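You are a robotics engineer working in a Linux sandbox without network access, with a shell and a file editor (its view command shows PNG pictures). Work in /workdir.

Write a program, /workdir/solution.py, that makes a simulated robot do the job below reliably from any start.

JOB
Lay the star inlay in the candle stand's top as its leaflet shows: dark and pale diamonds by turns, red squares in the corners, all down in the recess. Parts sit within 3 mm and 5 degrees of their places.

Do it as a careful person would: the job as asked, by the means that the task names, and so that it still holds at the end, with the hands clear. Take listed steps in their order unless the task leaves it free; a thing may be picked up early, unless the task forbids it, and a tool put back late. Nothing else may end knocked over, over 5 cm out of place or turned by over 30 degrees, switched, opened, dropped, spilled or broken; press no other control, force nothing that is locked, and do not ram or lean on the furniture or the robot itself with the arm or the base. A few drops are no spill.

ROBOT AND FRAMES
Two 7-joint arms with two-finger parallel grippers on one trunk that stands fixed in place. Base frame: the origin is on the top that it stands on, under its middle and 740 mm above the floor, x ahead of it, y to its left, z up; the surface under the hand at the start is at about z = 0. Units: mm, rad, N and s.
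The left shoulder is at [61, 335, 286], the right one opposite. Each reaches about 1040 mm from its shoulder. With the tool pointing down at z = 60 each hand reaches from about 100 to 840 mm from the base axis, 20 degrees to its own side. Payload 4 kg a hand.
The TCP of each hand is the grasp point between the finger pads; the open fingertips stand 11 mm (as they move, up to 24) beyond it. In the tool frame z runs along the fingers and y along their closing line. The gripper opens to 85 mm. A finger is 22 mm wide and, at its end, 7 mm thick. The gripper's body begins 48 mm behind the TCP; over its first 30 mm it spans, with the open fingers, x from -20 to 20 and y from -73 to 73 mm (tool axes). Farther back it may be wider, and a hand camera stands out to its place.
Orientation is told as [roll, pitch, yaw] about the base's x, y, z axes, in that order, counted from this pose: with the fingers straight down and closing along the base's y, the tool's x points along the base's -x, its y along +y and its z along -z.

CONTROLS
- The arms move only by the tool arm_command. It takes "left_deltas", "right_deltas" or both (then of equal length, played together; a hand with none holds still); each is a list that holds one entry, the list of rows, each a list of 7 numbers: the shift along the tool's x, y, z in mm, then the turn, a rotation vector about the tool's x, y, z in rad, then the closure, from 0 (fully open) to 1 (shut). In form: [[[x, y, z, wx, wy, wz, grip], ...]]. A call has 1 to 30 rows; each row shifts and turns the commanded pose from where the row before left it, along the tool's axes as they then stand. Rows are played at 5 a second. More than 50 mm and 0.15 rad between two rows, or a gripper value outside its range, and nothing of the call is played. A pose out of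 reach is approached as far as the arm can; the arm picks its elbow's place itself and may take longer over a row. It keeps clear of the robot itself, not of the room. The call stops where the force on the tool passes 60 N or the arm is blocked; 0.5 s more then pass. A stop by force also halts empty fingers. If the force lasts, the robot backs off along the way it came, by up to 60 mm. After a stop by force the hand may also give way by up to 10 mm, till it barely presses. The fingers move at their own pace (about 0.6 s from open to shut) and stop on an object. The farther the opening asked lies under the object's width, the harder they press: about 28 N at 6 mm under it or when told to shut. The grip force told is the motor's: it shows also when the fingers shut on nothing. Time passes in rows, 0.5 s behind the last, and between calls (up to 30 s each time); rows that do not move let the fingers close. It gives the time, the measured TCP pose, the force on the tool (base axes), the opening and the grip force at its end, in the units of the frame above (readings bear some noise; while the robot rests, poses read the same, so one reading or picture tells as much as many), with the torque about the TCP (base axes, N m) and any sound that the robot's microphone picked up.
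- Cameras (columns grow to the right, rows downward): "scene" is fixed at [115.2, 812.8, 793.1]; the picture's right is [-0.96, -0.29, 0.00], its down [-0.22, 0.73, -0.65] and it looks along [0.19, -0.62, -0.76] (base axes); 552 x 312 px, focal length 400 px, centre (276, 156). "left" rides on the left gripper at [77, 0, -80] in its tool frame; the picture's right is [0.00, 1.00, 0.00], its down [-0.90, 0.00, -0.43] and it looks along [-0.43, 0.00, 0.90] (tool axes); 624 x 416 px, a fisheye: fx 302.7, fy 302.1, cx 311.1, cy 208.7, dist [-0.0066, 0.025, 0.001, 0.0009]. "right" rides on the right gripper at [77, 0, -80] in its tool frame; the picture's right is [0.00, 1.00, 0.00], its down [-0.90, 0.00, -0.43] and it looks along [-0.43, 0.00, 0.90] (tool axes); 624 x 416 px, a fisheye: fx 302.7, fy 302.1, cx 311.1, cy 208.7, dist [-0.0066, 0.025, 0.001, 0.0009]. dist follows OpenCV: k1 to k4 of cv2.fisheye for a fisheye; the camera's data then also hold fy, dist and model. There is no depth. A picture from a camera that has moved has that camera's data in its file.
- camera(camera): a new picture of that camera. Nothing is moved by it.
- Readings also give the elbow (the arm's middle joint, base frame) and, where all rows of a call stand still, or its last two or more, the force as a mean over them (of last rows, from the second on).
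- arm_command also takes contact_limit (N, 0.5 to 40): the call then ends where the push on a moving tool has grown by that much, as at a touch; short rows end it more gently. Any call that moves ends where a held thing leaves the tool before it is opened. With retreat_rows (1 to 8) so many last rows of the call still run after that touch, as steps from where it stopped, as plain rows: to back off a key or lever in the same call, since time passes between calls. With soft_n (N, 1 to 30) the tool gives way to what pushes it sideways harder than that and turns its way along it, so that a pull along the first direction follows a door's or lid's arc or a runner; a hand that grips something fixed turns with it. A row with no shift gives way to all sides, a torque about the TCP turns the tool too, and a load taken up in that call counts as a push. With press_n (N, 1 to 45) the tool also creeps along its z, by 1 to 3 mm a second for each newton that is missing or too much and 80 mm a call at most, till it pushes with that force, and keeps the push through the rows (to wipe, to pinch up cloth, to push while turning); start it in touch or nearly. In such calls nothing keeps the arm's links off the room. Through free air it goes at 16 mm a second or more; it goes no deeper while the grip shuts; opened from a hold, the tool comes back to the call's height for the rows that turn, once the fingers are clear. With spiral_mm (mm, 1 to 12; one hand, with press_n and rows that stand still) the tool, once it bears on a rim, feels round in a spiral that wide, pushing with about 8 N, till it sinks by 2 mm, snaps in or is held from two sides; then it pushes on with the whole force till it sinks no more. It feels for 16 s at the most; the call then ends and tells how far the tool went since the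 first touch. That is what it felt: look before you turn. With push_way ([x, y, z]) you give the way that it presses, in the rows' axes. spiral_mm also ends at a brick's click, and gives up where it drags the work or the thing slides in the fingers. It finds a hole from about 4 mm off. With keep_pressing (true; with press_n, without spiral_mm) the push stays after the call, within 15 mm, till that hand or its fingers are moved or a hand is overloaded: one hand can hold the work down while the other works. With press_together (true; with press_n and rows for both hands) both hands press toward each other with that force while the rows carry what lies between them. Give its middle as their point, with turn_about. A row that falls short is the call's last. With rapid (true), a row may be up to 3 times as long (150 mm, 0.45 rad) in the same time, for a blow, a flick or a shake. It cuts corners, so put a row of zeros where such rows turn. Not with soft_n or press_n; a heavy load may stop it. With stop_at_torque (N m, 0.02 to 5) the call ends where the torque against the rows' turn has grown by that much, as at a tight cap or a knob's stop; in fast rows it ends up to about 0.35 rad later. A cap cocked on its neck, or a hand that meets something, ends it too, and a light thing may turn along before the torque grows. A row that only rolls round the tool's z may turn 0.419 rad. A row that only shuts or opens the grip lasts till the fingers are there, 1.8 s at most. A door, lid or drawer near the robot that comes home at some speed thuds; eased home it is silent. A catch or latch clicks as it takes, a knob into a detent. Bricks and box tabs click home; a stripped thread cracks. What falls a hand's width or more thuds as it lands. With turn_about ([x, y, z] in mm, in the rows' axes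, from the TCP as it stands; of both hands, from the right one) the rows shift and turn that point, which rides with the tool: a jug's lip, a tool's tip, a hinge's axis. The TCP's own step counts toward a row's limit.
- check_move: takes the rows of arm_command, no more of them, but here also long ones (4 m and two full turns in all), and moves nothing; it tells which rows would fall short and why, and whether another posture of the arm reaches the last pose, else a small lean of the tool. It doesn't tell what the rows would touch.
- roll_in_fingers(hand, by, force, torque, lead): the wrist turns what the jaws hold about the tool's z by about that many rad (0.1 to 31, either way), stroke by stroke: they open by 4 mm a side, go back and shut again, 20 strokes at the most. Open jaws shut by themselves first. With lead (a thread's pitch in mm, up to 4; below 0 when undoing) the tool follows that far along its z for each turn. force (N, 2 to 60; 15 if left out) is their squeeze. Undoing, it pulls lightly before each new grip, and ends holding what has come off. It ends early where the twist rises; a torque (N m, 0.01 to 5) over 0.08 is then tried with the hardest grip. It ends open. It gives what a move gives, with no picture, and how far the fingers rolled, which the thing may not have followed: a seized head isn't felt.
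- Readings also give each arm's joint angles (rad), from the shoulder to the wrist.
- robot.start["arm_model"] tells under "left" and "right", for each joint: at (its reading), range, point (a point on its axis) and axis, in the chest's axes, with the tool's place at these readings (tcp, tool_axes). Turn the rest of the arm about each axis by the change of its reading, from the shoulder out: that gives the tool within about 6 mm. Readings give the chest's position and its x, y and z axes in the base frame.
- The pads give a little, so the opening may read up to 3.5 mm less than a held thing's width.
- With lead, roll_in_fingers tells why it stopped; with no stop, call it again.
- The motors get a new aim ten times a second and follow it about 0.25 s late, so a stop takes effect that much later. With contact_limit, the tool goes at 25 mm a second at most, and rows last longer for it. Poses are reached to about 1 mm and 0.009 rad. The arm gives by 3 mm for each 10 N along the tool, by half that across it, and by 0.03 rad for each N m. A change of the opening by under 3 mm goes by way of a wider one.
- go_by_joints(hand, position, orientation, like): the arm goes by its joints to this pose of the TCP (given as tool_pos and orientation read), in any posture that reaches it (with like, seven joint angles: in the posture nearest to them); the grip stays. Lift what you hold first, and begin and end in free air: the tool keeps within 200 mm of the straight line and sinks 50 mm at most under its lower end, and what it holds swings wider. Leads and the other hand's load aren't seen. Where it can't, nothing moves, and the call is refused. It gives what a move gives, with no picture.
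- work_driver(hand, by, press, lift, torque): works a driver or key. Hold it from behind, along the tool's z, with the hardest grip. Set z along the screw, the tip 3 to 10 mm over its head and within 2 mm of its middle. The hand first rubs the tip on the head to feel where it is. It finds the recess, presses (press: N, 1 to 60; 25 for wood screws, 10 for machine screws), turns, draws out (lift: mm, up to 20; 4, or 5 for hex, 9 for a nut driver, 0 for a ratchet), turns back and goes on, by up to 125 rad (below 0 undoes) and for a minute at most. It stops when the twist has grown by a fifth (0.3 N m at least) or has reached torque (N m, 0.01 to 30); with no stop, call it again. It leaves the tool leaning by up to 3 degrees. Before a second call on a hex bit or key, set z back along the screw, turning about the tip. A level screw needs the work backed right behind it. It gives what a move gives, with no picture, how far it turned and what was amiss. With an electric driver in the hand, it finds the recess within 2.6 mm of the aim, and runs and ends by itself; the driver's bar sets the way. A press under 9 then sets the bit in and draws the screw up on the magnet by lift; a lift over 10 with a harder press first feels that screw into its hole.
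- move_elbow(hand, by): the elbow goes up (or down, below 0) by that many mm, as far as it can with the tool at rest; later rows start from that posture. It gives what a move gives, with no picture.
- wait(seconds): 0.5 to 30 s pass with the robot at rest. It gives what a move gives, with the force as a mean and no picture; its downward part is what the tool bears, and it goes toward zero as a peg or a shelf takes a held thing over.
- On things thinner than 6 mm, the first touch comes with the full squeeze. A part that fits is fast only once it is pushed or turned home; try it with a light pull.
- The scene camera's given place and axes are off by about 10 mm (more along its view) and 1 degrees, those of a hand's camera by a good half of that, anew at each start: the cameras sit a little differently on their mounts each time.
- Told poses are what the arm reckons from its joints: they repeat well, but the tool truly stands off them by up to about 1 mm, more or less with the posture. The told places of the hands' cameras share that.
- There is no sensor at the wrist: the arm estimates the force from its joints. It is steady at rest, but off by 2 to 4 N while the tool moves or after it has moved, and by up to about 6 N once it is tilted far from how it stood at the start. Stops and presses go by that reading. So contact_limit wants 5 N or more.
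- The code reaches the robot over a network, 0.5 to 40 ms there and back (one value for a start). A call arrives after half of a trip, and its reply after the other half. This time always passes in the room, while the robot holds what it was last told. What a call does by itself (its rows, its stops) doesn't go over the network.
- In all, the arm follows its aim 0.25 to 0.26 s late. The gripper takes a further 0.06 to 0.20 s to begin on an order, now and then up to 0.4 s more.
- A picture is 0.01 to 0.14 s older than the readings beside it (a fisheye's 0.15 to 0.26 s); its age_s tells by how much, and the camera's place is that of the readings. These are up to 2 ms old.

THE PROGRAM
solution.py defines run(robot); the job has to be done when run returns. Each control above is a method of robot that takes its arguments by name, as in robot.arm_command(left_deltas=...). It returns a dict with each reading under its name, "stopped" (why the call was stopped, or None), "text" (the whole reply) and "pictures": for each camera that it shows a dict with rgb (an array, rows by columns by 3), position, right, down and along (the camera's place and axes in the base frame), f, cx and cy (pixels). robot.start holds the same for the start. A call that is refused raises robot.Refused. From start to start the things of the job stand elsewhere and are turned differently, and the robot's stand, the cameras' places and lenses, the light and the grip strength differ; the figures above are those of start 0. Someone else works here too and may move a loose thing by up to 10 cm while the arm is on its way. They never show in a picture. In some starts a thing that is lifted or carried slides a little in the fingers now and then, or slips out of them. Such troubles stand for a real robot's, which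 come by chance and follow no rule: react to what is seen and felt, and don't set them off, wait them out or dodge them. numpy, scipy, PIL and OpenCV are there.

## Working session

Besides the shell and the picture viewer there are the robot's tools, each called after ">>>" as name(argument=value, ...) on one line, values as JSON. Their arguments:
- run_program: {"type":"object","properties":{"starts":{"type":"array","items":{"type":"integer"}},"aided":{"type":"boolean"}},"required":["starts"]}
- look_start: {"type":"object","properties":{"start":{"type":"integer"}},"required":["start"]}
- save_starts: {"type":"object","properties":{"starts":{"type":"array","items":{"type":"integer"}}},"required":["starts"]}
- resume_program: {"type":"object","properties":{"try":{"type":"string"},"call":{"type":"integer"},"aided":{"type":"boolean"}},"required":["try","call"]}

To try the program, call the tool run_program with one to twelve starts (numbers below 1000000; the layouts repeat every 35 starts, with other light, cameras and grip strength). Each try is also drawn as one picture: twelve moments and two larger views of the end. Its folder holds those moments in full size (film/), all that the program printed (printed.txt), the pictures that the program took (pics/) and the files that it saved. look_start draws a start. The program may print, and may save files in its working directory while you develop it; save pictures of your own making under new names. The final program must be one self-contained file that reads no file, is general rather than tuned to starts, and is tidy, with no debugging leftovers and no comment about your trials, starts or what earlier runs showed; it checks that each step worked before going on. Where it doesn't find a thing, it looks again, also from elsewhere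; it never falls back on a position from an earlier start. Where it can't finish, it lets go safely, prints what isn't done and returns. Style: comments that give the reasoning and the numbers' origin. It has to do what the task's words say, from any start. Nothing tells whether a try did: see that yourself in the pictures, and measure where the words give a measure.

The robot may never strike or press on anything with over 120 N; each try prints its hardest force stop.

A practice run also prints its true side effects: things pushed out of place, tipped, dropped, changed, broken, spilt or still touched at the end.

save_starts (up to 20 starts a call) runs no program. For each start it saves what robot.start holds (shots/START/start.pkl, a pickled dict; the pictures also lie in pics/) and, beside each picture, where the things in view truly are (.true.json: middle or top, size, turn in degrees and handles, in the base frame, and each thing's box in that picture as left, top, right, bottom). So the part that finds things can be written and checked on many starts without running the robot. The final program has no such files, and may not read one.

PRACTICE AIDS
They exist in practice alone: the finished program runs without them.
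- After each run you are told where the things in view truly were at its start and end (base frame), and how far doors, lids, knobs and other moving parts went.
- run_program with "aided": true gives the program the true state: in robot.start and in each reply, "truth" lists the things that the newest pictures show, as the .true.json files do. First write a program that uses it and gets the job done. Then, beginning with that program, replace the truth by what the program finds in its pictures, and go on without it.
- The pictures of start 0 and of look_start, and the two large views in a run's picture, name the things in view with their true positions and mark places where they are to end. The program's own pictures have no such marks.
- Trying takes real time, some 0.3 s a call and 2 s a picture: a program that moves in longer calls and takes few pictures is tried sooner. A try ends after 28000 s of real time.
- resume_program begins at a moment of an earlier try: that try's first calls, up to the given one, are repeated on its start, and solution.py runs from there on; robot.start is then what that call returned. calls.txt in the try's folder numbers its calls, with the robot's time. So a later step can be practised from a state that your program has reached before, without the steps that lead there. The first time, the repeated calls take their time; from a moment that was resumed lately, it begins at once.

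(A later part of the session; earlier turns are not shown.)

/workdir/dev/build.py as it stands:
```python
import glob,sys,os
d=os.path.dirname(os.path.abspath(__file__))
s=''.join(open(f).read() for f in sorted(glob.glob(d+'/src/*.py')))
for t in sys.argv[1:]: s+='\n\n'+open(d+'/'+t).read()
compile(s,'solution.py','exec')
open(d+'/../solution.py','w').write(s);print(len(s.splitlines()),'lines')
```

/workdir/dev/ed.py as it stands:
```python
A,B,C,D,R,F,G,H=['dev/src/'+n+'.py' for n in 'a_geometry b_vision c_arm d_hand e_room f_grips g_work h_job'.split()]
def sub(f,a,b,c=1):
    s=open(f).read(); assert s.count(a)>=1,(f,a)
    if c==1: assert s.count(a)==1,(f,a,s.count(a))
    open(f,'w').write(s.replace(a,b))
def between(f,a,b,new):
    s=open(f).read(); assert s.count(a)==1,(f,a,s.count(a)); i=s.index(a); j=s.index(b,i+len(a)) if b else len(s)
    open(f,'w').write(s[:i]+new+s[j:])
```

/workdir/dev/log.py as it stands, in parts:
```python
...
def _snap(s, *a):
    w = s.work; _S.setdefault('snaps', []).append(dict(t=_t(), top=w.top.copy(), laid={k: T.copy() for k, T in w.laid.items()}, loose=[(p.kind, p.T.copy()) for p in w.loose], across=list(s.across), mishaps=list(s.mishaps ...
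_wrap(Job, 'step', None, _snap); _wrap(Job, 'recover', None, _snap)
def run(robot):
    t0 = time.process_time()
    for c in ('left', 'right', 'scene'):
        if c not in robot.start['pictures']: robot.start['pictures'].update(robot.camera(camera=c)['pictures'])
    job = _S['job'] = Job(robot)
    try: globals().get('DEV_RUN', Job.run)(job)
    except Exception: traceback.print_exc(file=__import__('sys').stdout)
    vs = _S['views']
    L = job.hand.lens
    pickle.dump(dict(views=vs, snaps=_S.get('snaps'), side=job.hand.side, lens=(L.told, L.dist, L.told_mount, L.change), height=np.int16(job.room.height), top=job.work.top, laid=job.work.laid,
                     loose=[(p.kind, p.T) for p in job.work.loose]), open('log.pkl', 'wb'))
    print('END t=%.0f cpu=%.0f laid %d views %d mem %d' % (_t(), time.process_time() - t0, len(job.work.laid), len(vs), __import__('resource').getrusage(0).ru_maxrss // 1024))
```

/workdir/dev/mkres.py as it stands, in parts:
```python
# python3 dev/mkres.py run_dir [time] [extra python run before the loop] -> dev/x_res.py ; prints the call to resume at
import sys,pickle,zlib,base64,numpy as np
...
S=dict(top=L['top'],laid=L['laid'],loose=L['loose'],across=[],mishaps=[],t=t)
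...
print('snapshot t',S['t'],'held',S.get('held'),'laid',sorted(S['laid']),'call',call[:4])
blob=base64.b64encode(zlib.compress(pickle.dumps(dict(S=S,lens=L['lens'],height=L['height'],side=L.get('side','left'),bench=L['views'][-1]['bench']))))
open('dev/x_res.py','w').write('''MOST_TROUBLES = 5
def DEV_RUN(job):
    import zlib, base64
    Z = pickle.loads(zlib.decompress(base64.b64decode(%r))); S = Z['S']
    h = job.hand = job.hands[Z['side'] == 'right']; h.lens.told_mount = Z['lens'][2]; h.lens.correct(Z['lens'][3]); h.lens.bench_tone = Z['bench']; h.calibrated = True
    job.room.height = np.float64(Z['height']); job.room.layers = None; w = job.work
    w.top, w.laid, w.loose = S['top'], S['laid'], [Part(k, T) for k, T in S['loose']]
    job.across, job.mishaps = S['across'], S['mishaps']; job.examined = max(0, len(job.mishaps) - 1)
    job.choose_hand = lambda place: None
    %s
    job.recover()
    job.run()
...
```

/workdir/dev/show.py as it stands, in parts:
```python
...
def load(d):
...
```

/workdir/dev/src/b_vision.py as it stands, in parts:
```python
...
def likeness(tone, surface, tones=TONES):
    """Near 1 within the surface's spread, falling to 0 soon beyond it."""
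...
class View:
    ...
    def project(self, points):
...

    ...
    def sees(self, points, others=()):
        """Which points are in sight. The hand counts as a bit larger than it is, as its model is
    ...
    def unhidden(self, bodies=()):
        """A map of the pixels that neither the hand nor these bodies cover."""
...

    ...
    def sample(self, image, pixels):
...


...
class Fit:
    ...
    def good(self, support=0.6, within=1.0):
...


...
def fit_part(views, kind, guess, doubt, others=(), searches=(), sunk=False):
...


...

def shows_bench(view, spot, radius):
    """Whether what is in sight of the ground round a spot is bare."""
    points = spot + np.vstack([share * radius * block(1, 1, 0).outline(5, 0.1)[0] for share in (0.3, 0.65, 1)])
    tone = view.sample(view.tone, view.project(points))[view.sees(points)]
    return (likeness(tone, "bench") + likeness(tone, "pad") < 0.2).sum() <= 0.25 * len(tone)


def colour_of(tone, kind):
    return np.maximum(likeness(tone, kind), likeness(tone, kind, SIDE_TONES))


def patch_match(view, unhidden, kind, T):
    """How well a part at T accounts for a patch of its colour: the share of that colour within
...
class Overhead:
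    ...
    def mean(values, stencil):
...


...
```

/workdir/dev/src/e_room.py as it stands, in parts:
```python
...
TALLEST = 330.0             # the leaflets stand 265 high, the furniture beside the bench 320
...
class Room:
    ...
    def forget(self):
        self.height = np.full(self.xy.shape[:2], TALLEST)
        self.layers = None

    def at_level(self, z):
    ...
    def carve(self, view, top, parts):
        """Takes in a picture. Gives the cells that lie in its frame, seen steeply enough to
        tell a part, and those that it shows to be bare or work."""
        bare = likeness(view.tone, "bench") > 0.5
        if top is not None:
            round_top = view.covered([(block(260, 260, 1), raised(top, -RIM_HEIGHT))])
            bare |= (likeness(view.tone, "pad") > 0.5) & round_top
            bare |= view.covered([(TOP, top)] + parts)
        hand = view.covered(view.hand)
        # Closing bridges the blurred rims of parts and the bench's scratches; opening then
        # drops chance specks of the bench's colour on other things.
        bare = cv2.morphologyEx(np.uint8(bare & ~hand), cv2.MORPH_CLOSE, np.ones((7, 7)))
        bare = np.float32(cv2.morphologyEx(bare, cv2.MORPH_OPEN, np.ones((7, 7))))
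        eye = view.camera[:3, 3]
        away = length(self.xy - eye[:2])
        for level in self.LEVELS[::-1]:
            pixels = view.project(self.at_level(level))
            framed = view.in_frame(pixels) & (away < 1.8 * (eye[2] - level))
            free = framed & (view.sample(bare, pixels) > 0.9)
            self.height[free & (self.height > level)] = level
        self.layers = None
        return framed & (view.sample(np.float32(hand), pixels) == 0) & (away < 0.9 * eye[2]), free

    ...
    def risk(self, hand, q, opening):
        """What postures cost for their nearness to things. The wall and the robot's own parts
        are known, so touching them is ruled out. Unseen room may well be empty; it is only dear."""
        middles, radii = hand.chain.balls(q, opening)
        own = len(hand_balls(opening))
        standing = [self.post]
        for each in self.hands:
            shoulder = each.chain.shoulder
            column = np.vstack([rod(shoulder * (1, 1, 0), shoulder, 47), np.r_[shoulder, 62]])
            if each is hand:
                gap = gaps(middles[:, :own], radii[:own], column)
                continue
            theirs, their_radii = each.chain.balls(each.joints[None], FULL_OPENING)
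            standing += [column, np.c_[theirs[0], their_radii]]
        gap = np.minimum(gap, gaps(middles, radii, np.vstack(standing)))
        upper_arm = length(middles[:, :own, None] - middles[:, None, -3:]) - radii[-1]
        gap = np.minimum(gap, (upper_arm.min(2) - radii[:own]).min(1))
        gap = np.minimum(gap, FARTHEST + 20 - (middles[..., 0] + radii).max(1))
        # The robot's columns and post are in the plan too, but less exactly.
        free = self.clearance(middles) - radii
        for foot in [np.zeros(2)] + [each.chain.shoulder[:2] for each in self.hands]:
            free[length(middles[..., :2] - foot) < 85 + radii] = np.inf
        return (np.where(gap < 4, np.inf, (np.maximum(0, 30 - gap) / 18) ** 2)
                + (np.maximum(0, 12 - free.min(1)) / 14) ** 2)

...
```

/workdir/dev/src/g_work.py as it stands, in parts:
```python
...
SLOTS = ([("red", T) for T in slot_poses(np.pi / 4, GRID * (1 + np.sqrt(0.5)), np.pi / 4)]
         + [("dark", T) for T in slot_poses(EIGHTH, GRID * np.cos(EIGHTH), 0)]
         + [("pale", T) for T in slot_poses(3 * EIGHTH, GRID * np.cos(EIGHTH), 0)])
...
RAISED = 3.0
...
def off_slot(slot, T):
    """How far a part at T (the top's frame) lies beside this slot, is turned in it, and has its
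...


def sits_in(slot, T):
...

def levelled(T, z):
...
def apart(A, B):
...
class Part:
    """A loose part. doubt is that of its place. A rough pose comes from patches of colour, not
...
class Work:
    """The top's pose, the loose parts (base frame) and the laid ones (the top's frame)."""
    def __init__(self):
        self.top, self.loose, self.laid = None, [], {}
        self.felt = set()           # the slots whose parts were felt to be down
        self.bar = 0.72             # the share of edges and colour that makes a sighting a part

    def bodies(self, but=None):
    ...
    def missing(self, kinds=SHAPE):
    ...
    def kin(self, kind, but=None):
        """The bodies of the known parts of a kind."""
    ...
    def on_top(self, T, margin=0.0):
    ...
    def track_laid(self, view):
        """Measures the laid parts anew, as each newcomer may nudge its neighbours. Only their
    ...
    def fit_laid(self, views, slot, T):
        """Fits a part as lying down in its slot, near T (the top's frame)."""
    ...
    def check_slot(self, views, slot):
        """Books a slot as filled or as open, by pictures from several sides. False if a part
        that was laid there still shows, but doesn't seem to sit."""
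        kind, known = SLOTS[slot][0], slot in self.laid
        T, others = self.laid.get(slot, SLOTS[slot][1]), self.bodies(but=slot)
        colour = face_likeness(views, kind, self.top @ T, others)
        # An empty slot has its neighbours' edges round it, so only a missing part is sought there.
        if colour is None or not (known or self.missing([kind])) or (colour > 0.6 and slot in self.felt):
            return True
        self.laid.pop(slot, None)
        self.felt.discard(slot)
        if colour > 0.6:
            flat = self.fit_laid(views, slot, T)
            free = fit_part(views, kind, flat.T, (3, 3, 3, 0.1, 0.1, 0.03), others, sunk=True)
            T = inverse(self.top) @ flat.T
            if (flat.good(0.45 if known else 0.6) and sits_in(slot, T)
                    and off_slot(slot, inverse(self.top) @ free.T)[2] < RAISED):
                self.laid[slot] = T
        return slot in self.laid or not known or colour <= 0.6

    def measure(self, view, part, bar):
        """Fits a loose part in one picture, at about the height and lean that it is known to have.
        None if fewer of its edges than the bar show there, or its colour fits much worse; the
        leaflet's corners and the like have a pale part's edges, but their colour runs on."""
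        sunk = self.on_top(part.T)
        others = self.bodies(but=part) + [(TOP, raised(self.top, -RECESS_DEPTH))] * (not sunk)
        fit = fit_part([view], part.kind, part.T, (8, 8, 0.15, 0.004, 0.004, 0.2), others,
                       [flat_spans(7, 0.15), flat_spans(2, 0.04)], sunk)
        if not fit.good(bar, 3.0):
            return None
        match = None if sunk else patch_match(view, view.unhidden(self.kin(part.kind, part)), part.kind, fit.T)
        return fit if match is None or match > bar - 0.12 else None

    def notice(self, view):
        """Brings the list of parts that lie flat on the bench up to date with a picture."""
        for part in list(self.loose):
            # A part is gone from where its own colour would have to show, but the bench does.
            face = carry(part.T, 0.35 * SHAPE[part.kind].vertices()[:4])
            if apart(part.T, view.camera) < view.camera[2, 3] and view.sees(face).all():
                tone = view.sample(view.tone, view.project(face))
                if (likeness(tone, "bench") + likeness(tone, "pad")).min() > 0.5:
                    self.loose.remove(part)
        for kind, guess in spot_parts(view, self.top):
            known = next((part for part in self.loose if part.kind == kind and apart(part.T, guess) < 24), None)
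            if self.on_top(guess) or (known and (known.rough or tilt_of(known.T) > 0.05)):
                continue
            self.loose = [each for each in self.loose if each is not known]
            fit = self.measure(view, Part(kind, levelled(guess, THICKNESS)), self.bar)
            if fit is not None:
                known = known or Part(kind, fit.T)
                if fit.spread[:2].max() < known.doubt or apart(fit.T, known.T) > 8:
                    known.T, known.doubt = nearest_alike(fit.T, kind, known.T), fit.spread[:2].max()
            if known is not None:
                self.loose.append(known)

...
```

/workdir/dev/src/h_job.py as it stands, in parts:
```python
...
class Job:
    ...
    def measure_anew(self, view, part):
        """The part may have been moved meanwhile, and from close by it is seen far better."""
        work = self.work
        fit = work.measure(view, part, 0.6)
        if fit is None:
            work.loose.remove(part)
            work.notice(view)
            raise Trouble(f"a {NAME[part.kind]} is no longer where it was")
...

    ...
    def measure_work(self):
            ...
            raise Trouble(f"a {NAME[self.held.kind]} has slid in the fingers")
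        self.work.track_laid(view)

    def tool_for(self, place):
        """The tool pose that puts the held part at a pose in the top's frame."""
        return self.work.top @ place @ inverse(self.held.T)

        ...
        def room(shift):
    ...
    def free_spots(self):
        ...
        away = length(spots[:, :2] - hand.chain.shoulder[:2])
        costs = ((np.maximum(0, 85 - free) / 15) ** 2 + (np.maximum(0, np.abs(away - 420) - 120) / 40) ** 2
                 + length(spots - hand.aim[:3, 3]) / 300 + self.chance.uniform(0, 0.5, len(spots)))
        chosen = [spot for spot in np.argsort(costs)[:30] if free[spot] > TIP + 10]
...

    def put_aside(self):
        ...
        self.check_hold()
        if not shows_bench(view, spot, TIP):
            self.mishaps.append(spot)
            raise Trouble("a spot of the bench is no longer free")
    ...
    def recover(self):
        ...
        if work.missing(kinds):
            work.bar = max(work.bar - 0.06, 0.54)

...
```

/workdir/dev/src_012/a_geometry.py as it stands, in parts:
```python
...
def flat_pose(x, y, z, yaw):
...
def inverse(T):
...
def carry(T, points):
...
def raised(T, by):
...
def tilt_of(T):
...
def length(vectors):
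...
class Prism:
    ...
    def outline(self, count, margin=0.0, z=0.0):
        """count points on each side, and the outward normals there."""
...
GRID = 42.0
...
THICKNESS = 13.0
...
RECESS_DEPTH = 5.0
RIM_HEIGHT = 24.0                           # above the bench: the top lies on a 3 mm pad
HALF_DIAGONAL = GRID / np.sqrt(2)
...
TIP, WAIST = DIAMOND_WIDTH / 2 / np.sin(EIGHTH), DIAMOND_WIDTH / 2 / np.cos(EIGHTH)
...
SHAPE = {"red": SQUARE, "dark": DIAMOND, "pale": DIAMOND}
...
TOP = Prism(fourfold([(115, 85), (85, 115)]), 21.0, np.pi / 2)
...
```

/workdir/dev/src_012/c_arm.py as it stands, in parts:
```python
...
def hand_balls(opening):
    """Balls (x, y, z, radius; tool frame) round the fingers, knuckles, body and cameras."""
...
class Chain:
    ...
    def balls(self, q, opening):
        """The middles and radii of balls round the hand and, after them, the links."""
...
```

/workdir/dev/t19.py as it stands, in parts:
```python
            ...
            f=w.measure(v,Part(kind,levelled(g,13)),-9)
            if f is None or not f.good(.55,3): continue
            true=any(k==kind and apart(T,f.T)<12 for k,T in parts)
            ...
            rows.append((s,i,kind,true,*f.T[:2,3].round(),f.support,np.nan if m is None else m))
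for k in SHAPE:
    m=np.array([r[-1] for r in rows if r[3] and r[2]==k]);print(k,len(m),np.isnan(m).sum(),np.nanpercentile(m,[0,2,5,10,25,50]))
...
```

```bash
cd /workdir && python3 - <<'E'
exec(open('dev/ed.py').read())
sub(A,"RIM_HEIGHT = 24.0                           # above the bench: the top lies on a 3 mm pad","PAD = 3.0                                   # the top lies on a pad, which juts out beside it\nRIM_HEIGHT = 24.0                           # above the bench")
between(B,"def shows_bench(view, spot, radius):","def colour_of",'''def ground_shares(view, points):
    """Of these points, as far as they are in sight, the shares that show the bench and the pad."""
    tone = view.sample(view.tone, view.project(points))[view.sees(points)]
    bench, pad = likeness(tone, "bench"), likeness(tone, "pad")
    if not len(tone):
        return 1.0, 0.0
    return ((bench > 0.15) & (bench >= pad)).mean(), ((pad > 0.15) & (pad > bench)).mean()


''')
sub(H,"        if not shows_bench(view, spot, TIP):\n","        if sum(ground_shares(view, spot + TIP * np.mgrid[-1:1:7j, -1:1:7j, :1].reshape(3, -1).T)) < 0.75:\n")
sub(G,'''        others = self.bodies(but=part) + [(TOP, raised(self.top, -RECESS_DEPTH))] * (not sunk)
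        fit = fit_part([view], part.kind, part.T, (8, 8, 0.15, 0.004, 0.004, 0.2), others,
''','''        guess, others = part.T, self.bodies(but=part)
        if not sunk:
            others.append((TOP, raised(self.top, -RECESS_DEPTH)))
        if tilt_of(guess) < 0.02 and guess[2, 3] < THICKNESS + PAD + 1:
            ring, outward = SHAPE[part.kind].outline(6, z=-THICKNESS)
            bench, pad = ground_shares(view, carry(guess, ring + 14 * outward))
            guess = levelled(guess, THICKNESS + PAD * pad / max(bench + pad, 0.1))
        fit = fit_part([view], part.kind, guess, (8, 8, 0.15, 0.004, 0.004, 0.2), others,
''')
# avoid the pad when putting aside
sub(R,"        self.height = np.full(self.xy.shape[:2], TALLEST)\n","        self.height = np.full(self.xy.shape[:2], TALLEST)\n        self.green = np.zeros(self.xy.shape[:2], bool)      # where the bench itself was seen\n")
sub(R,"        bare = likeness(view.tone, \"bench\") > 0.5\n        if top is not None:","        green = likeness(view.tone, \"bench\") > 0.5\n        bare = green.copy()\n        if top is not None:")
sub(R,"        self.layers = None\n        return framed &","        self.green |= free & (view.sample(np.float32(green), pixels) > 0.9)\n        self.layers = None\n        return framed &")
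sub(H,'''        costs = ((np.maximum(0, 85 - free) / 15) ** 2 + (np.maximum(0, np.abs(away - 420) - 120) / 40) ** 2
                 + length(spots - hand.aim[:3, 3]) / 300 + self.chance.uniform(0, 0.5, len(spots)))''','''        green = cv2.blur(np.float32(self.room.green), (17, 17))[::4, ::4].ravel()       # not the pad's edge
        costs = ((np.maximum(0, 85 - free) / 15) ** 2 + (np.maximum(0, np.abs(away - 420) - 120) / 40) ** 2
                 + 10 * (1 - green) + length(spots - hand.aim[:3, 3]) / 300
                 + self.chance.uniform(0, 0.5, len(spots)))''')
# memory
sub(R,'''        middles, radii = hand.chain.balls(q, opening)
        own = len(hand_balls(opening))''','''        if len(q) > 300:        # in batches, to keep the arrays small
            return np.concatenate([self.risk(hand, batch, opening) for batch in np.array_split(q, len(q) // 150)])
        middles, radii = hand.chain.balls(q, opening)
        own = len(hand_balls(opening))''')
# felt
between(G,"        # An empty slot has its neighbours' edges round it","        return slot in self.laid or not known or colour <= 0.6",'''        # An empty slot has its neighbours' edges round it, so only a missing part is sought there.
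        if colour is None or not (known or self.missing([kind])):
            return True
        # The shadows in the joints mislead the fit; but a part that is down, with all its
        # neighbours round it, has no room to be out of place.
        down = slot in self.felt
        if colour > 0.6 and down and all(other in self.laid for other, (_, place) in enumerate(SLOTS)
                                         if apart(place, SLOTS[slot][1]) < GRID):
            return True
        self.laid.pop(slot, None)
        self.felt.discard(slot)
        if colour > 0.6:
            flat = self.fit_laid(views, slot, T)
            free = fit_part(views, kind, flat.T, (3, 3, 3, 0.1, 0.1, 0.03), others, sunk=True)
            T = inverse(self.top) @ flat.T
            if (flat.good(0.45 if known else 0.6) and sits_in(slot, T)
                    and (down or off_slot(slot, inverse(self.top) @ free.T)[2] < RAISED)):
                self.laid[slot] = T
                self.felt |= {slot} if down else set()
''')
sub(H,"        work.track_laid(view)\n        self.setbacks = 0\n","        work.track_laid(view)\n        self.setbacks = 0\n        if kind != \"pale\":      # it went down in the fingers; a pale one fell the last bit\n            work.felt.add(slot)\n")
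sub(G,"# the slots whose parts were felt to be down","# the slots whose parts the fingers know to be down")
sub('dev/log.py',"across=list(s.across), mishaps","felt=set(w.felt), across=list(s.across), mishaps")
sub('dev/log.py',"height=np.int16(job.room.height),","height=np.int16(job.room.height), green=job.room.green,")
sub('dev/mkres.py',"height=L['height'],","height=L['height'],green=L.get('green',L['height']==0),")
sub('dev/mkres.py',"job.room.layers = None; w = job.work","job.room.green = Z['green']; job.room.layers = None; w = job.work; w.felt = S.get('felt', set())")
E
cat > dev/t26.py <<'E'
from show import *
L,view=load('runs/020_start10');w=Work();w.top=L['top']
for i in (59,60,61,65,66,68,69,70,77,79):
    v=view(i);p=Part('dark',flat_pose(440,143,13,np.radians(100)));f=w.measure(v,p,.3);print(i,f and (f.T[:3,3],round(f.support,2)))
import collections
for d in sys.argv[1:]:
    L,view=load(d);w=Work();w.top=L['top'];out=[]
    for i in range(1,len(L['views']),3):
        v=view(i)
        for s,p,n,T,sup in v.logged:
            if s in SHAPE and abs(T[2,3]-13)<1 and sup>.8:
                ring,o=SHAPE[s].outline(6,z=-13);b,pd=ground_shares(v,carry(T,ring+14*o));out.append(3*pd/max(b+pd,.1))
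    print(d,len(out),np.percentile(out,[50,75,90,97,100]))
E
PYTHONPATH=dev:$PYTHONPATH python3 dev/t26.py runs/020_start*
```

```text
59 (array([439.38, 142.6 ,  15.49]), np.float64(1.0))
60 (array([439.86, 142.14,  15.49]), np.float64(0.83))
61 (array([438.61, 142.96,  15.5 ]), np.float64(0.54))
65 (array([439.5 , 142.82,  15.5 ]), np.float64(1.0))
66 (array([439.91, 142.82,  15.5 ]), np.float64(1.0))
68 (array([438.69, 143.64,  15.49]), np.float64(0.71))
69 (array([439.12, 140.82,  15.49]), np.float64(0.67))
70 (array([439.02, 140.95,  15.47]), np.float64(0.67))
77 (array([438.84, 142.18,  15.5 ]), np.float64(1.0))
79 (array([439.15, 141.07,  15.45]), np.float64(0.54))
runs/020_start0 51 [0.   0.   0.   0.   0.25]
runs/020_start10 57 [0.   0.   0.16 2.5  2.5 ]
runs/020_start14 52 [0.   0.   0.   0.13 0.38]
runs/020_start17 43 [0. 0. 0. 0. 0.]
runs/020_start21 47 [0. 0. 0. 0. 0.]
runs/020_start3 43 [0. 0. 0. 0. 0.]
```

```bash
cd /workdir && python3 - <<'E'
exec(open('dev/ed.py').read())
between(G,"        if not fit.good(bar, 3.0):\n","    def notice",'''        if not fit.good(0.4, 3.0):
            return None
        match = None if sunk else patch_match(view, view.unhidden(self.kin(part.kind, part)), part.kind, fit.T)
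        return fit if (fit.support if match is None else (fit.support + match) / 2) >= bar else None

''')
sub(G,"None if fewer of its edges than the bar show there, or its colour fits much worse; the\n        leaflet's corners and the like have a pale part's edges, but their colour runs on.","None if its edges and its patch of colour, taken together, agree less than the bar asks;\n        the leaflet's corners and the like have a pale part's edges, but their colour runs on.")
s=open('dev/t19.py').read()
s=s.replace("not f.good(.55,3)","not f.good(.4,3)")
s=s[:s.index("for k in SHAPE:")]+'''sc=lambda r:r[-2] if np.isnan(r[-1]) else (r[-1]+r[-2])/2
for k in SHAPE:
    m=np.array([sc(r) for r in rows if r[3] and r[2]==k]);print(k,len(m),np.nanpercentile(m,[0,2,5,10,25,50]))
print('LOW',[(r[0],r[1],r[2],round(float(r[-2]),2),round(float(r[-1]),2)) for r in rows if r[3] and sc(r)<.72])
print('FALSE',[(r[0],r[1],r[2],int(r[4]),int(r[5]),round(float(r[-2]),2),round(float(r[-1]),2)) for r in rows if not r[3] and sc(r)>.45])
'''
open('dev/t19.py','w').write(s)
E
(PYTHONPATH=dev:$PYTHONPATH python3 dev/t19.py runs/020_start{0,10,14} > /tmp/o1 &) ; PYTHONPATH=dev:$PYTHONPATH python3 dev/t19.py runs/020_start{3,17,21}; sleep 25; cat /tmp/o1
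```

```text
red 54 [0.9  0.92 0.96 0.99 1.   1.  ]
dark 72 [0.8  0.88 0.9  0.93 0.97 1.  ]
pale 83 [0.26 0.68 0.81 0.85 0.89 0.94]
LOW [(17, 41, 'pale', 0.67, -0.14), (17, 48, 'pale', 0.54, 0.39)]
FALSE [(3, 0, 'pale', 156, -264, 0.58, 0.43), (3, 2, 'pale', 486, -89, 0.95, 0.48), (3, 20, 'pale', 295, -57, 0.52, nan), (3, 88, 'pale', 262, -60, 1.0, 0.9), (3, 92, 'pale', 260, -60, 0.96, 0.99), (17, 1, 'pale', 155, 136, 0.64, 0.35), (17, 72, 'pale', 280, 779, 1.0, 0.95), (21, 1, 'pale', 204, 84, 0.61, 0.34), (21, 12, 'red', 546, 725, 1.0, 1.0), (21, 13, 'red', 546, 725, 1.0, 1.0), (21, 14, 'red', 546, 725, 1.0, 1.0)]
```

```bash
cd /workdir && sleep 20; cat /tmp/o1; python3 dev/show.py runs/020_start3 2 0 -n 2
```

```text
red 50 [0.83 0.85 0.97 0.98 1.   1.  ]
dark 71 [0.85 0.86 0.91 0.95 0.98 1.  ]
pale 124 [0.3  0.63 0.82 0.85 0.91 0.95]
LOW [(10, 19, 'pale', 0.42, 0.19), (10, 19, 'pale', 0.58, 0.35), (10, 88, 'pale', 0.56, 0.48)]
FALSE [(0, 20, 'red', 479, 489, 1.0, 1.0), (0, 28, 'red', 479, 489, 0.9, 1.0), (0, 57, 'dark', 73, 437, 1.0, nan), (0, 58, 'dark', 72, 438, 0.88, nan), (0, 92, 'pale', 319, 461, 1.0, 0.95), (10, 0, 'pale', 538, -34, 0.83, 0.14), (10, 19, 'pale', 538, -36, 0.86, 0.07), (10, 20, 'red', 577, -142, 1.0, 1.0), (10, 21, 'red', 576, -142, 1.0, 1.0), (10, 28, 'red', 576, -141, 1.0, 1.0), (10, 40, 'pale', 333, 8, 0.5, nan), (10, 60, 'dark', 440, 142, 0.83, 0.93), (10, 64, 'dark', 441, 141, 0.92, 0.95), (10, 66, 'dark', 440, 143, 1.0, 0.92), (10, 68, 'dark', 439, 141, 0.67, 0.91), (10, 71, 'dark', 442, 141, 0.94, 0.95), (10, 73, 'dark', 441, 141, 1.0, 0.94), (10, 74, 'dark', 440, 143, 1.0, 0.93), (10, 75, 'dark', 440, 143, 1.0, 0.91), (10, 76, 'dark', 440, 143, 0.87, 0.93), (10, 80, 'dark', 438, 144, 0.5, 0.91), (14, 12, 'pale', 255, -63, 0.47, nan), (14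, 16, 'red', 426, -95, 1.0, 1.0), (14, 52, 'dark', 359, 361, 1.0, 0.99), (14, 80, 'pale', 399, 380, 1.0, 0.96)]
```

View /workdir/view/a.png

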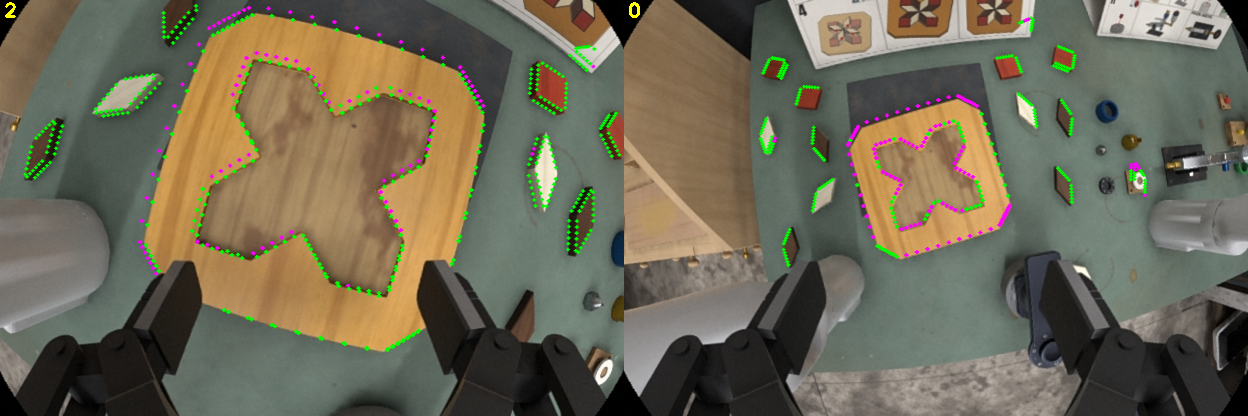

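```bash
cd /workdir && python3 - <<'E'
exec(open('dev/ed.py').read())
sub(G,"self.bar = 0.72 ","self.bar = 0.76 ")
sub(H,"fit = work.measure(view, part, 0.6)","fit = work.measure(view, part, work.bar - 0.12)")
sub(H,"work.bar = max(work.bar - 0.06, 0.54)","work.bar = max(work.bar - 0.06, 0.58)")
E
python3 dev/mkres.py runs/012_start2 1e9 "job.mishaps.append(np.array([380., -50, 60])); Job.next_kind = lambda s, f=Job.next_kind: None if len(s.work.laid) > 6 else f(s); w.loose = [p for p in w.loose if p.kind == 'dark' and length(p.T[:2, 3] - (396, -81)) > 40]"; python3 dev/build.py log.py x_res.py; tail -3 runs/012_start2/calls.txt
```

```text
snapshot t 1000000000.0 held None laid [0, 1, 2, 3, 4] call ['303', '481.6', 's', 'arm_command']
2398 lines
301 480.2 s arm_command
302 480.2 s camera
303 481.6 s arm_command
```

>>> resume_program(try="012_start2", call=303)

```text
start 2: the program ran to its end; ended at 750 s after 156 calls; force stops 0; side effects: none; picture: runs/021_start2/film.png
truly, at the start (base frame, mm): candle stand top middle [340.0, 195.0, 14.0], turned -90.0 degrees; walnut diamond middle [233.0, 450.0, 7.0], turned 6.0 degrees; holly diamond middle [164.0, 379.0, 7.0], turned 34.0 degrees; walnut diamond middle [348.0, 413.0, 7.0], turned 96.0 degrees; holly diamond middle [411.0, 496.0, 7.0], turned -104.0 degrees; walnut diamond middle [118.0, 31.0, 7.0], turned -1.0 degrees; holly diamond middle [205.0, -38.0, 7.0], turned -175.0 degrees; walnut diamond middle [305.0, -74.0, 7.0], turned 20.0 degrees; holly diamond middle [304.0, 20.0, 7.0], turned 170.0 degrees; padauk square middle [521.0, 469.0, 7.0], turned -153.0 degrees; padauk square middle [434.0, 399.0, 7.0], turned -78.0 degrees; padauk square middle [453.0, 26.0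, 7.0], turned 155.0 degrees; padauk square middle [490.0, -119.0, 7.0], turned -7.0 degrees; inlay leaflet middle [616.0, 170.0, 133.0], turned -91.0 degrees; retaining ring middle [347.0, -165.0, 12.0], turned -90.0 degrees; fluid nozzle middle [273.0, -135.0, 11.0], turned -90.0 degrees
truly, at the end (base frame, mm): candle stand top middle [340.0, 195.0, 14.0], turned -90.0 degrees; walnut diamond middle [355.0, 158.0, 26.0], turned -68.0 degrees; holly diamond middle [164.0, 379.0, 7.0], turned 34.0 degrees; walnut diamond middle [396.0, -81.0, 15.0], turned 176.0 degrees; holly diamond middle [411.0, 496.0, 7.0], turned -104.0 degrees; walnut diamond middle [325.0, 231.0, 26.0], turned 113.0 degrees; holly diamond middle [205.0, -38.0, 7.0], turned -175.0 degrees; walnut diamond middle [376.0, 209.0, 26.0], turned 24.0 degrees; holly diamond middle [304.0, 20.0, 7.0], turned 170.0 degrees; padauk square middle [289.0, 246.0, 26.0], turned 0.0 degrees; padauk square middle [390.0, 143.0, 26.0], turned -90.0 degrees; padauk square middle [391.0, 245.0, 26.0], turned -180.0 degrees; padauk square middle [289.0, 143.0, 26.0], turned -90.0 degrees; inlay leaflet middle [616.0, 170.0, 133.0], turned -91.0 degrees; fluid nozzle middle [273.0, -135.0, 11.0], turned -90.0 degrees; air baffle middle [205.0, -135.0, 5.0], turned -90.0 degrees
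truly, parts that move: right pull-out support slides from 0 (shut) to 260 (open) mm: 0 at the start, 0 to 0 on the way, 0 at the end
Looking again: the left arm was stopped: stopped (left hand): the held thing left the tool; the commanded pose is now the measured one.
Looking again: a dark diamond is no longer where it was.
Not laid: dark diamond, pale diamond, pale diamond, pale diamond, pale diamond.
END t=750 cpu=53 laid 7 views 35 mem 200
```

```bash
cd /workdir; grep -v "SLOT\|top True" runs/021_start2/log.txt | cut -c1-200
```

```text
 481.6 RECOVER
 483.0 INSPECT
 488.3 look 0 tool (342.3 195.8 132.9 y-123.9 t5.9) w 85.0
 492.7 look 1 tool (343.3 190.4 132.3 y173.7 t5.9) w 85.0
 498.4 look 2 tool (336.8 188.2 132.6 y79.2 t5.8) w 85.0
 498.4   loose d(234,450,13) d(115,29,13) p(162,378,13) p(303,18,13)
 498.4   loose d(115,29,13) p(162,378,13) d(232,449,13) p(202,-41,13) p(302,17,13)
 498.4   standing dark 0.43 (353.4 223.5 36.0 y89.5 t79.6)
 498.4   standing pale 0.15 (509.4 25.3 20.9 y73.5 t80.9)
 498.4   FOUND missing ['dark', 'pale'] 
 498.4 EXAMINE [380. -50.  60.]
 513.0 look 3 tool (361.0 -62.0 145.0 y32.8 t5.7) w 85.0
 518.9 look 4 tool (391.5 -69.3 144.8 y123.4 t5.7) w 85.0
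 525.2 look 5 tool (395.6 -35.0 144.5 y-134.4 t5.9) w 85.0
 525.2   fallen dark (402.4 -80.4 13.0 y0.0 t0.0) -> (398.8 -80.4 18.4 y-3.4 t32.0) s0.35 n21
 525.2   fallen dark (396.4 -79.5 13.0 y0.0 t0.0) -> (394.6 -79.7 17.7 y-2.8 t34.0) s0.37 n22
 525.2   fallen dark (396.6 -90.5 13.0 y165.0 t0.0) -> (387.7 -86.4 11.8 y164.4 t18.1) s0.33 n18
 525.2   standing dark 0.99 (394.4 -88.9 15.9 y176.1 t89.4)
 525.2   standing pale -1.00 False
 525.2   FOUND missing ['pale'] dR(394.4 -88.9 15.9 y176.1 t89.4)
 525.2 SEEK
 525.2 PLAN dark (231.9 449.2 13.0 y5.7 t0.0) slot 7 cost 4.1 tilt -10 open 40 q [-0.58  0.35  0.    2.39  0.03  0.58  0.07]
 540.8 look 6 tool (277.0 423.9 108.3 y-29.5 t25.4) w 85.0
 540.8   loose d(115,29,13) p(203,-39,13) p(303,18,13) d(394,-89,16) d(233,449,13) p(164,379,13)
 540.8 PLAN dark (232.6 449.3 13.0 y6.8 t0.0) slot 7 cost 4.4 tilt -10 open 40 q [-0.59  0.36  0.    2.38  0.02  0.58  0.06]
 548.3 look 7 tool (183.1 392.8 368.7 y-130.4 t25.3) w 85.0
 548.3   loose d(115,29,13) p(203,-39,13) p(303,18,13) d(394,-89,16) d(234,449,13) p(164,379,13) p(412,494,13)
 548.3 PLAN dark (234.3 448.5 13.0 y5.0 t0.0) slot 7 cost 4.0 tilt -10 open 40 q [-0.58  0.36  0.    2.38  0.03  0.58  0.07]
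 560.1 look 8 tool (239.9 451.3 86.5 y-152.7 t9.9) w 40.2
 566.2 look 9 tool (229.0 447.5 31.2 y-151.0 t10.1) w 29.2
 566.2   hold True moved [-0.73 -0.75  0.13] sup 0.97 n33 at [ 6.26 -0.57 17.41] bias [-0.57  0.33 -0.33]
 566.2   picked 7 w 29.2 34.8
 574.7 look 10 tool (355.1 152.8 90.2 y134.8 t9.9) w 29.2
 574.7   kept 0.46
 578.4 look 11 tool (350.7 161.1 51.8 y134.8 t9.9) w 29.2
 578.4   kept 0.46
 579.9   settled True [-0.25  0.36  0.44] rot [-0.6  -4.62 -0.25] F [0.3, 1.2, 0.2]
 583.5 look 12 tool (356.4 153.3 108.5 y134.8 t9.9) w 34.7
 583.5   LAID 7 True exp [ 0.18 -0.46] 0.1 | [-0.41 -0.46 -0.  ] [ 0.  -0.  -1.3] s0.83 n20
 583.5 PLAN dark (115.0 28.8 13.0 y0.1 t0.0) slot 6 cost 4.9 tilt 34 open 40 q [ 0.2   0.71 -0.7   2.2  -0.21  0.6   2.12]
 593.5 look 13 tool (138.6 -23.4 168.5 y-65.8 t25.3) w 34.7
 593.5   loose p(203,-39,13) d(394,-89,16) p(412,494,13) p(164,379,13) d(116,30,13) p(303,18,13)
 593.5 PLAN dark (115.9 30.4 13.0 y-0.5 t0.0) slot 6 cost 4.4 tilt 34 open 40 q [ 0.2   0.71 -0.7   2.19 -0.2   0.61  2.12]
 597.7 look 14 tool (163.0 8.0 108.7 y-26.0 t25.2) w 34.7
 597.7 PLAN dark (116.3 30.3 13.0 y-0.2 t0.0) slot 6 cost 4.3 tilt 34 open 40 q [ 0.19  0.71 -0.7   2.2  -0.2   0.6   2.12]
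 604.0 look 15 tool (158.7 48.2 86.7 y22.4 t34.0) w 40.2
 610.8 look 16 tool (124.6 33.6 31.0 y22.6 t34.0) w 29.2
 610.8   hold True moved [-0.38 -0.2  -0.25] sup 0.83 n29 at [-2.98  0.32 19.69] bias [-0.09  0.12  0.09]
 610.8   picked 6 w 29.2 35.0
 613.4   via [[323.0, 192.0, 113.0], [329.0, 203.0, 90.0]]
 615.7 TROUBLE the left arm was stopped: stopped (left hand): the held thing left the tool; the commanded pose is now the measured one (322.0 191.9 114.1 y44.2 t33.9)
 615.7 RECOVER
 616.7 INSPECT
 623.7 look 17 tool (336.3 188.6 132.5 y64.4 t5.6) w 85.0
 628.8 look 18 tool (342.4 188.5 132.4 y144.0 t5.8) w 85.0
 635.1 look 19 tool (341.7 196.4 132.4 y-108.8 t5.6) w 85.0
 635.1   loose d(394,-89,16) p(412,494,13) p(303,18,13) p(203,-39,13) p(164,379,13)
 635.1   fallen dark (347.4 214.0 37.0 y37.5 t0.0) -> (346.2 209.2 36.0 y29.8 t13.1) s0.61 n40
 635.1   standing dark 0.22 (329.6 33.0 9.0 y-70.8 t129.3)
 635.1   FOUND missing [] dR(394.4 -88.9 15.9 y176.1 t89.4) d(346.2 209.2 36.0 y29.8 t13.1)
 635.1 SEEK
 635.1 PLAN dark (346.2 209.2 36.0 y29.8 t13.1) slot None cost 9.6 tilt -10 open 35 q [-0.28  0.39 -0.54  2.25 -0.01  0.54 -0.32]
 649.1 look 20 tool (345.0 223.4 110.8 y-174.3 t11.7) w 35.5
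 649.1 TROUBLE a dark diamond is no longer where it was (345.0 223.4 110.8 y-174.3 t11.7)
 649.1 RECOVER
 650.9 INSPECT
 657.7 look 21 tool (342.2 197.7 132.5 y-113.3 t5.9) w 84.6
 662.5 look 22 tool (344.8 192.2 132.3 y178.4 t5.7) w 84.6
 668.9 look 23 tool (336.5 189.7 132.4 y65.8 t5.6) w 84.6
 668.9   fallen dark (340.7 207.6 37.0 y37.5 t0.0) -> (343.3 206.3 34.6 y28.8 t12.8) s0.65 n39
 668.9   fallen dark (386.7 209.2 37.0 y30.0 t0.0) -> (385.5 207.0 32.0 y22.1 t0.0) s0.40 n24
 668.9   standing dark 0.32 (329.3 147.1 37.5 y-126.8 t67.5)
 668.9   FOUND missing [] dR(394.4 -88.9 15.9 y176.1 t89.4) d(343.3 206.3 34.6 y28.8 t12.8)
 668.9 SEEK
 668.9 PLAN dark (343.3 206.3 34.6 y28.8 t12.8) slot None cost 10.4 tilt 10 open 35 q [-0.24  0.38 -0.55  2.26  0.07  0.51  2.72]
 683.5 look 24 tool (347.4 219.3 110.3 y4.8 t9.4) w 35.1
 683.5   loose d(394,-89,16) p(203,-39,13) p(164,379,13) d(346,210,35) p(303,18,13) p(411,497,13)
 690.0   picked None w 31.2 40.3
 692.4 PUT_ASIDE
 695.2 look 25 tool (353.0 410.9 89.2 y37.3 t9.8) w 29.2
 703.5 look 26 tool (353.3 410.6 89.1 y37.5 t10.0) w 44.9
 703.5 PLAN dark (338.0 398.5 13.0 y62.4 t0.0) slot 5 cost 2.1 tilt 0 open 40 q [-0.22  0.37 -0.    2.34  0.    0.44  1.88]
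 709.2 look 27 tool (336.8 390.7 84.4 y84.8 t0.2) w 40.2
 715.3 look 28 tool (338.0 392.0 29.7 y84.3 t0.3) w 29.2
 715.3   hold True moved [-0.02  0.05  0.01] sup 0.94 n33 at [-7.64 -0.14 16.72] bias [ 0.35  1.1  -0.33]
 715.3   picked 5 w 29.2 35.8
 724.3 look 29 tool (327.9 224.2 88.3 y134.9 t0.3) w 29.2
 724.3   kept 0.58
 728.0 look 30 tool (330.2 222.3 50.0 y134.9 t0.2) w 29.2
 728.0   kept 0.83
 729.5   settled True [-0.14  0.23 -0.18] rot [ 4.87 -0.25 -1.81] F [0.6, -0.9, 1.0]
 732.9 look 31 tool (329.0 225.0 107.6 y134.9 t0.3) w 34.7
 732.9   LAID 5 True exp [1.28 0.04] 0.0 | [ 1.76  0.27 -0.  ] [-0.   0.  -1.2] s0.96 n23
 732.9 INSPECT
 738.7 look 32 tool (336.0 189.4 132.6 y60.3 t5.8) w 85.0
 744.3 look 33 tool (342.6 189.6 132.5 y150.7 t6.0) w 85.0
 750.0 look 34 tool (342.2 196.9 132.2 y-116.0 t5.8) w 85.0
 750.0   loose d(394,-89,16) p(203,-39,13) p(303,18,13) p(411,495,13) p(163,379,13)
 750.0   FOUND missing [] dR(394.4 -88.9 15.9 y176.1 t89.4)
```

```bash
cd /workdir && python3 - <<'E'
exec(open('dev/ed.py').read())
sub(H,"        fit = work.measure(view, part, work.bar - 0.12)\n","        # On the top, wood borders on wood, and fewer edges show.\n        fit = work.measure(view, part, 0.45 if work.on_top(part.T) else work.bar - 0.12)\n")
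sub(G,"        fit = fit_part([view], part.kind, guess, (8, 8, 0.15, 0.004, 0.004, 0.2), others,\n","        height, lean = (0.15, 0.004) if tilt_of(guess) < 0.02 else (1.0, 0.04)\n        fit = fit_part([view], part.kind, guess, (8, 8, height, lean, lean, 0.2), others,\n")
E
python3 dev/mkres.py runs/021_start2 1e9 "job.mishaps.append(np.array([380., -50, 60])); Job.next_kind = lambda s, f=Job.next_kind: None if len(s.work.laid) > 7 else f(s); w.loose = [p for p in w.loose if p.kind != 'dark']"; python3 dev/build.py log.py x_res.py; tail -3 runs/021_start2/calls.txt
```

```text
snapshot t 1000000000.0 held None laid [0, 1, 2, 3, 4, 5, 7] call ['459', '750.0', 's', 'camera']
2400 lines
457 749.0 s go_by_joints
458 750.0 s arm_command
459 750.0 s camera
```

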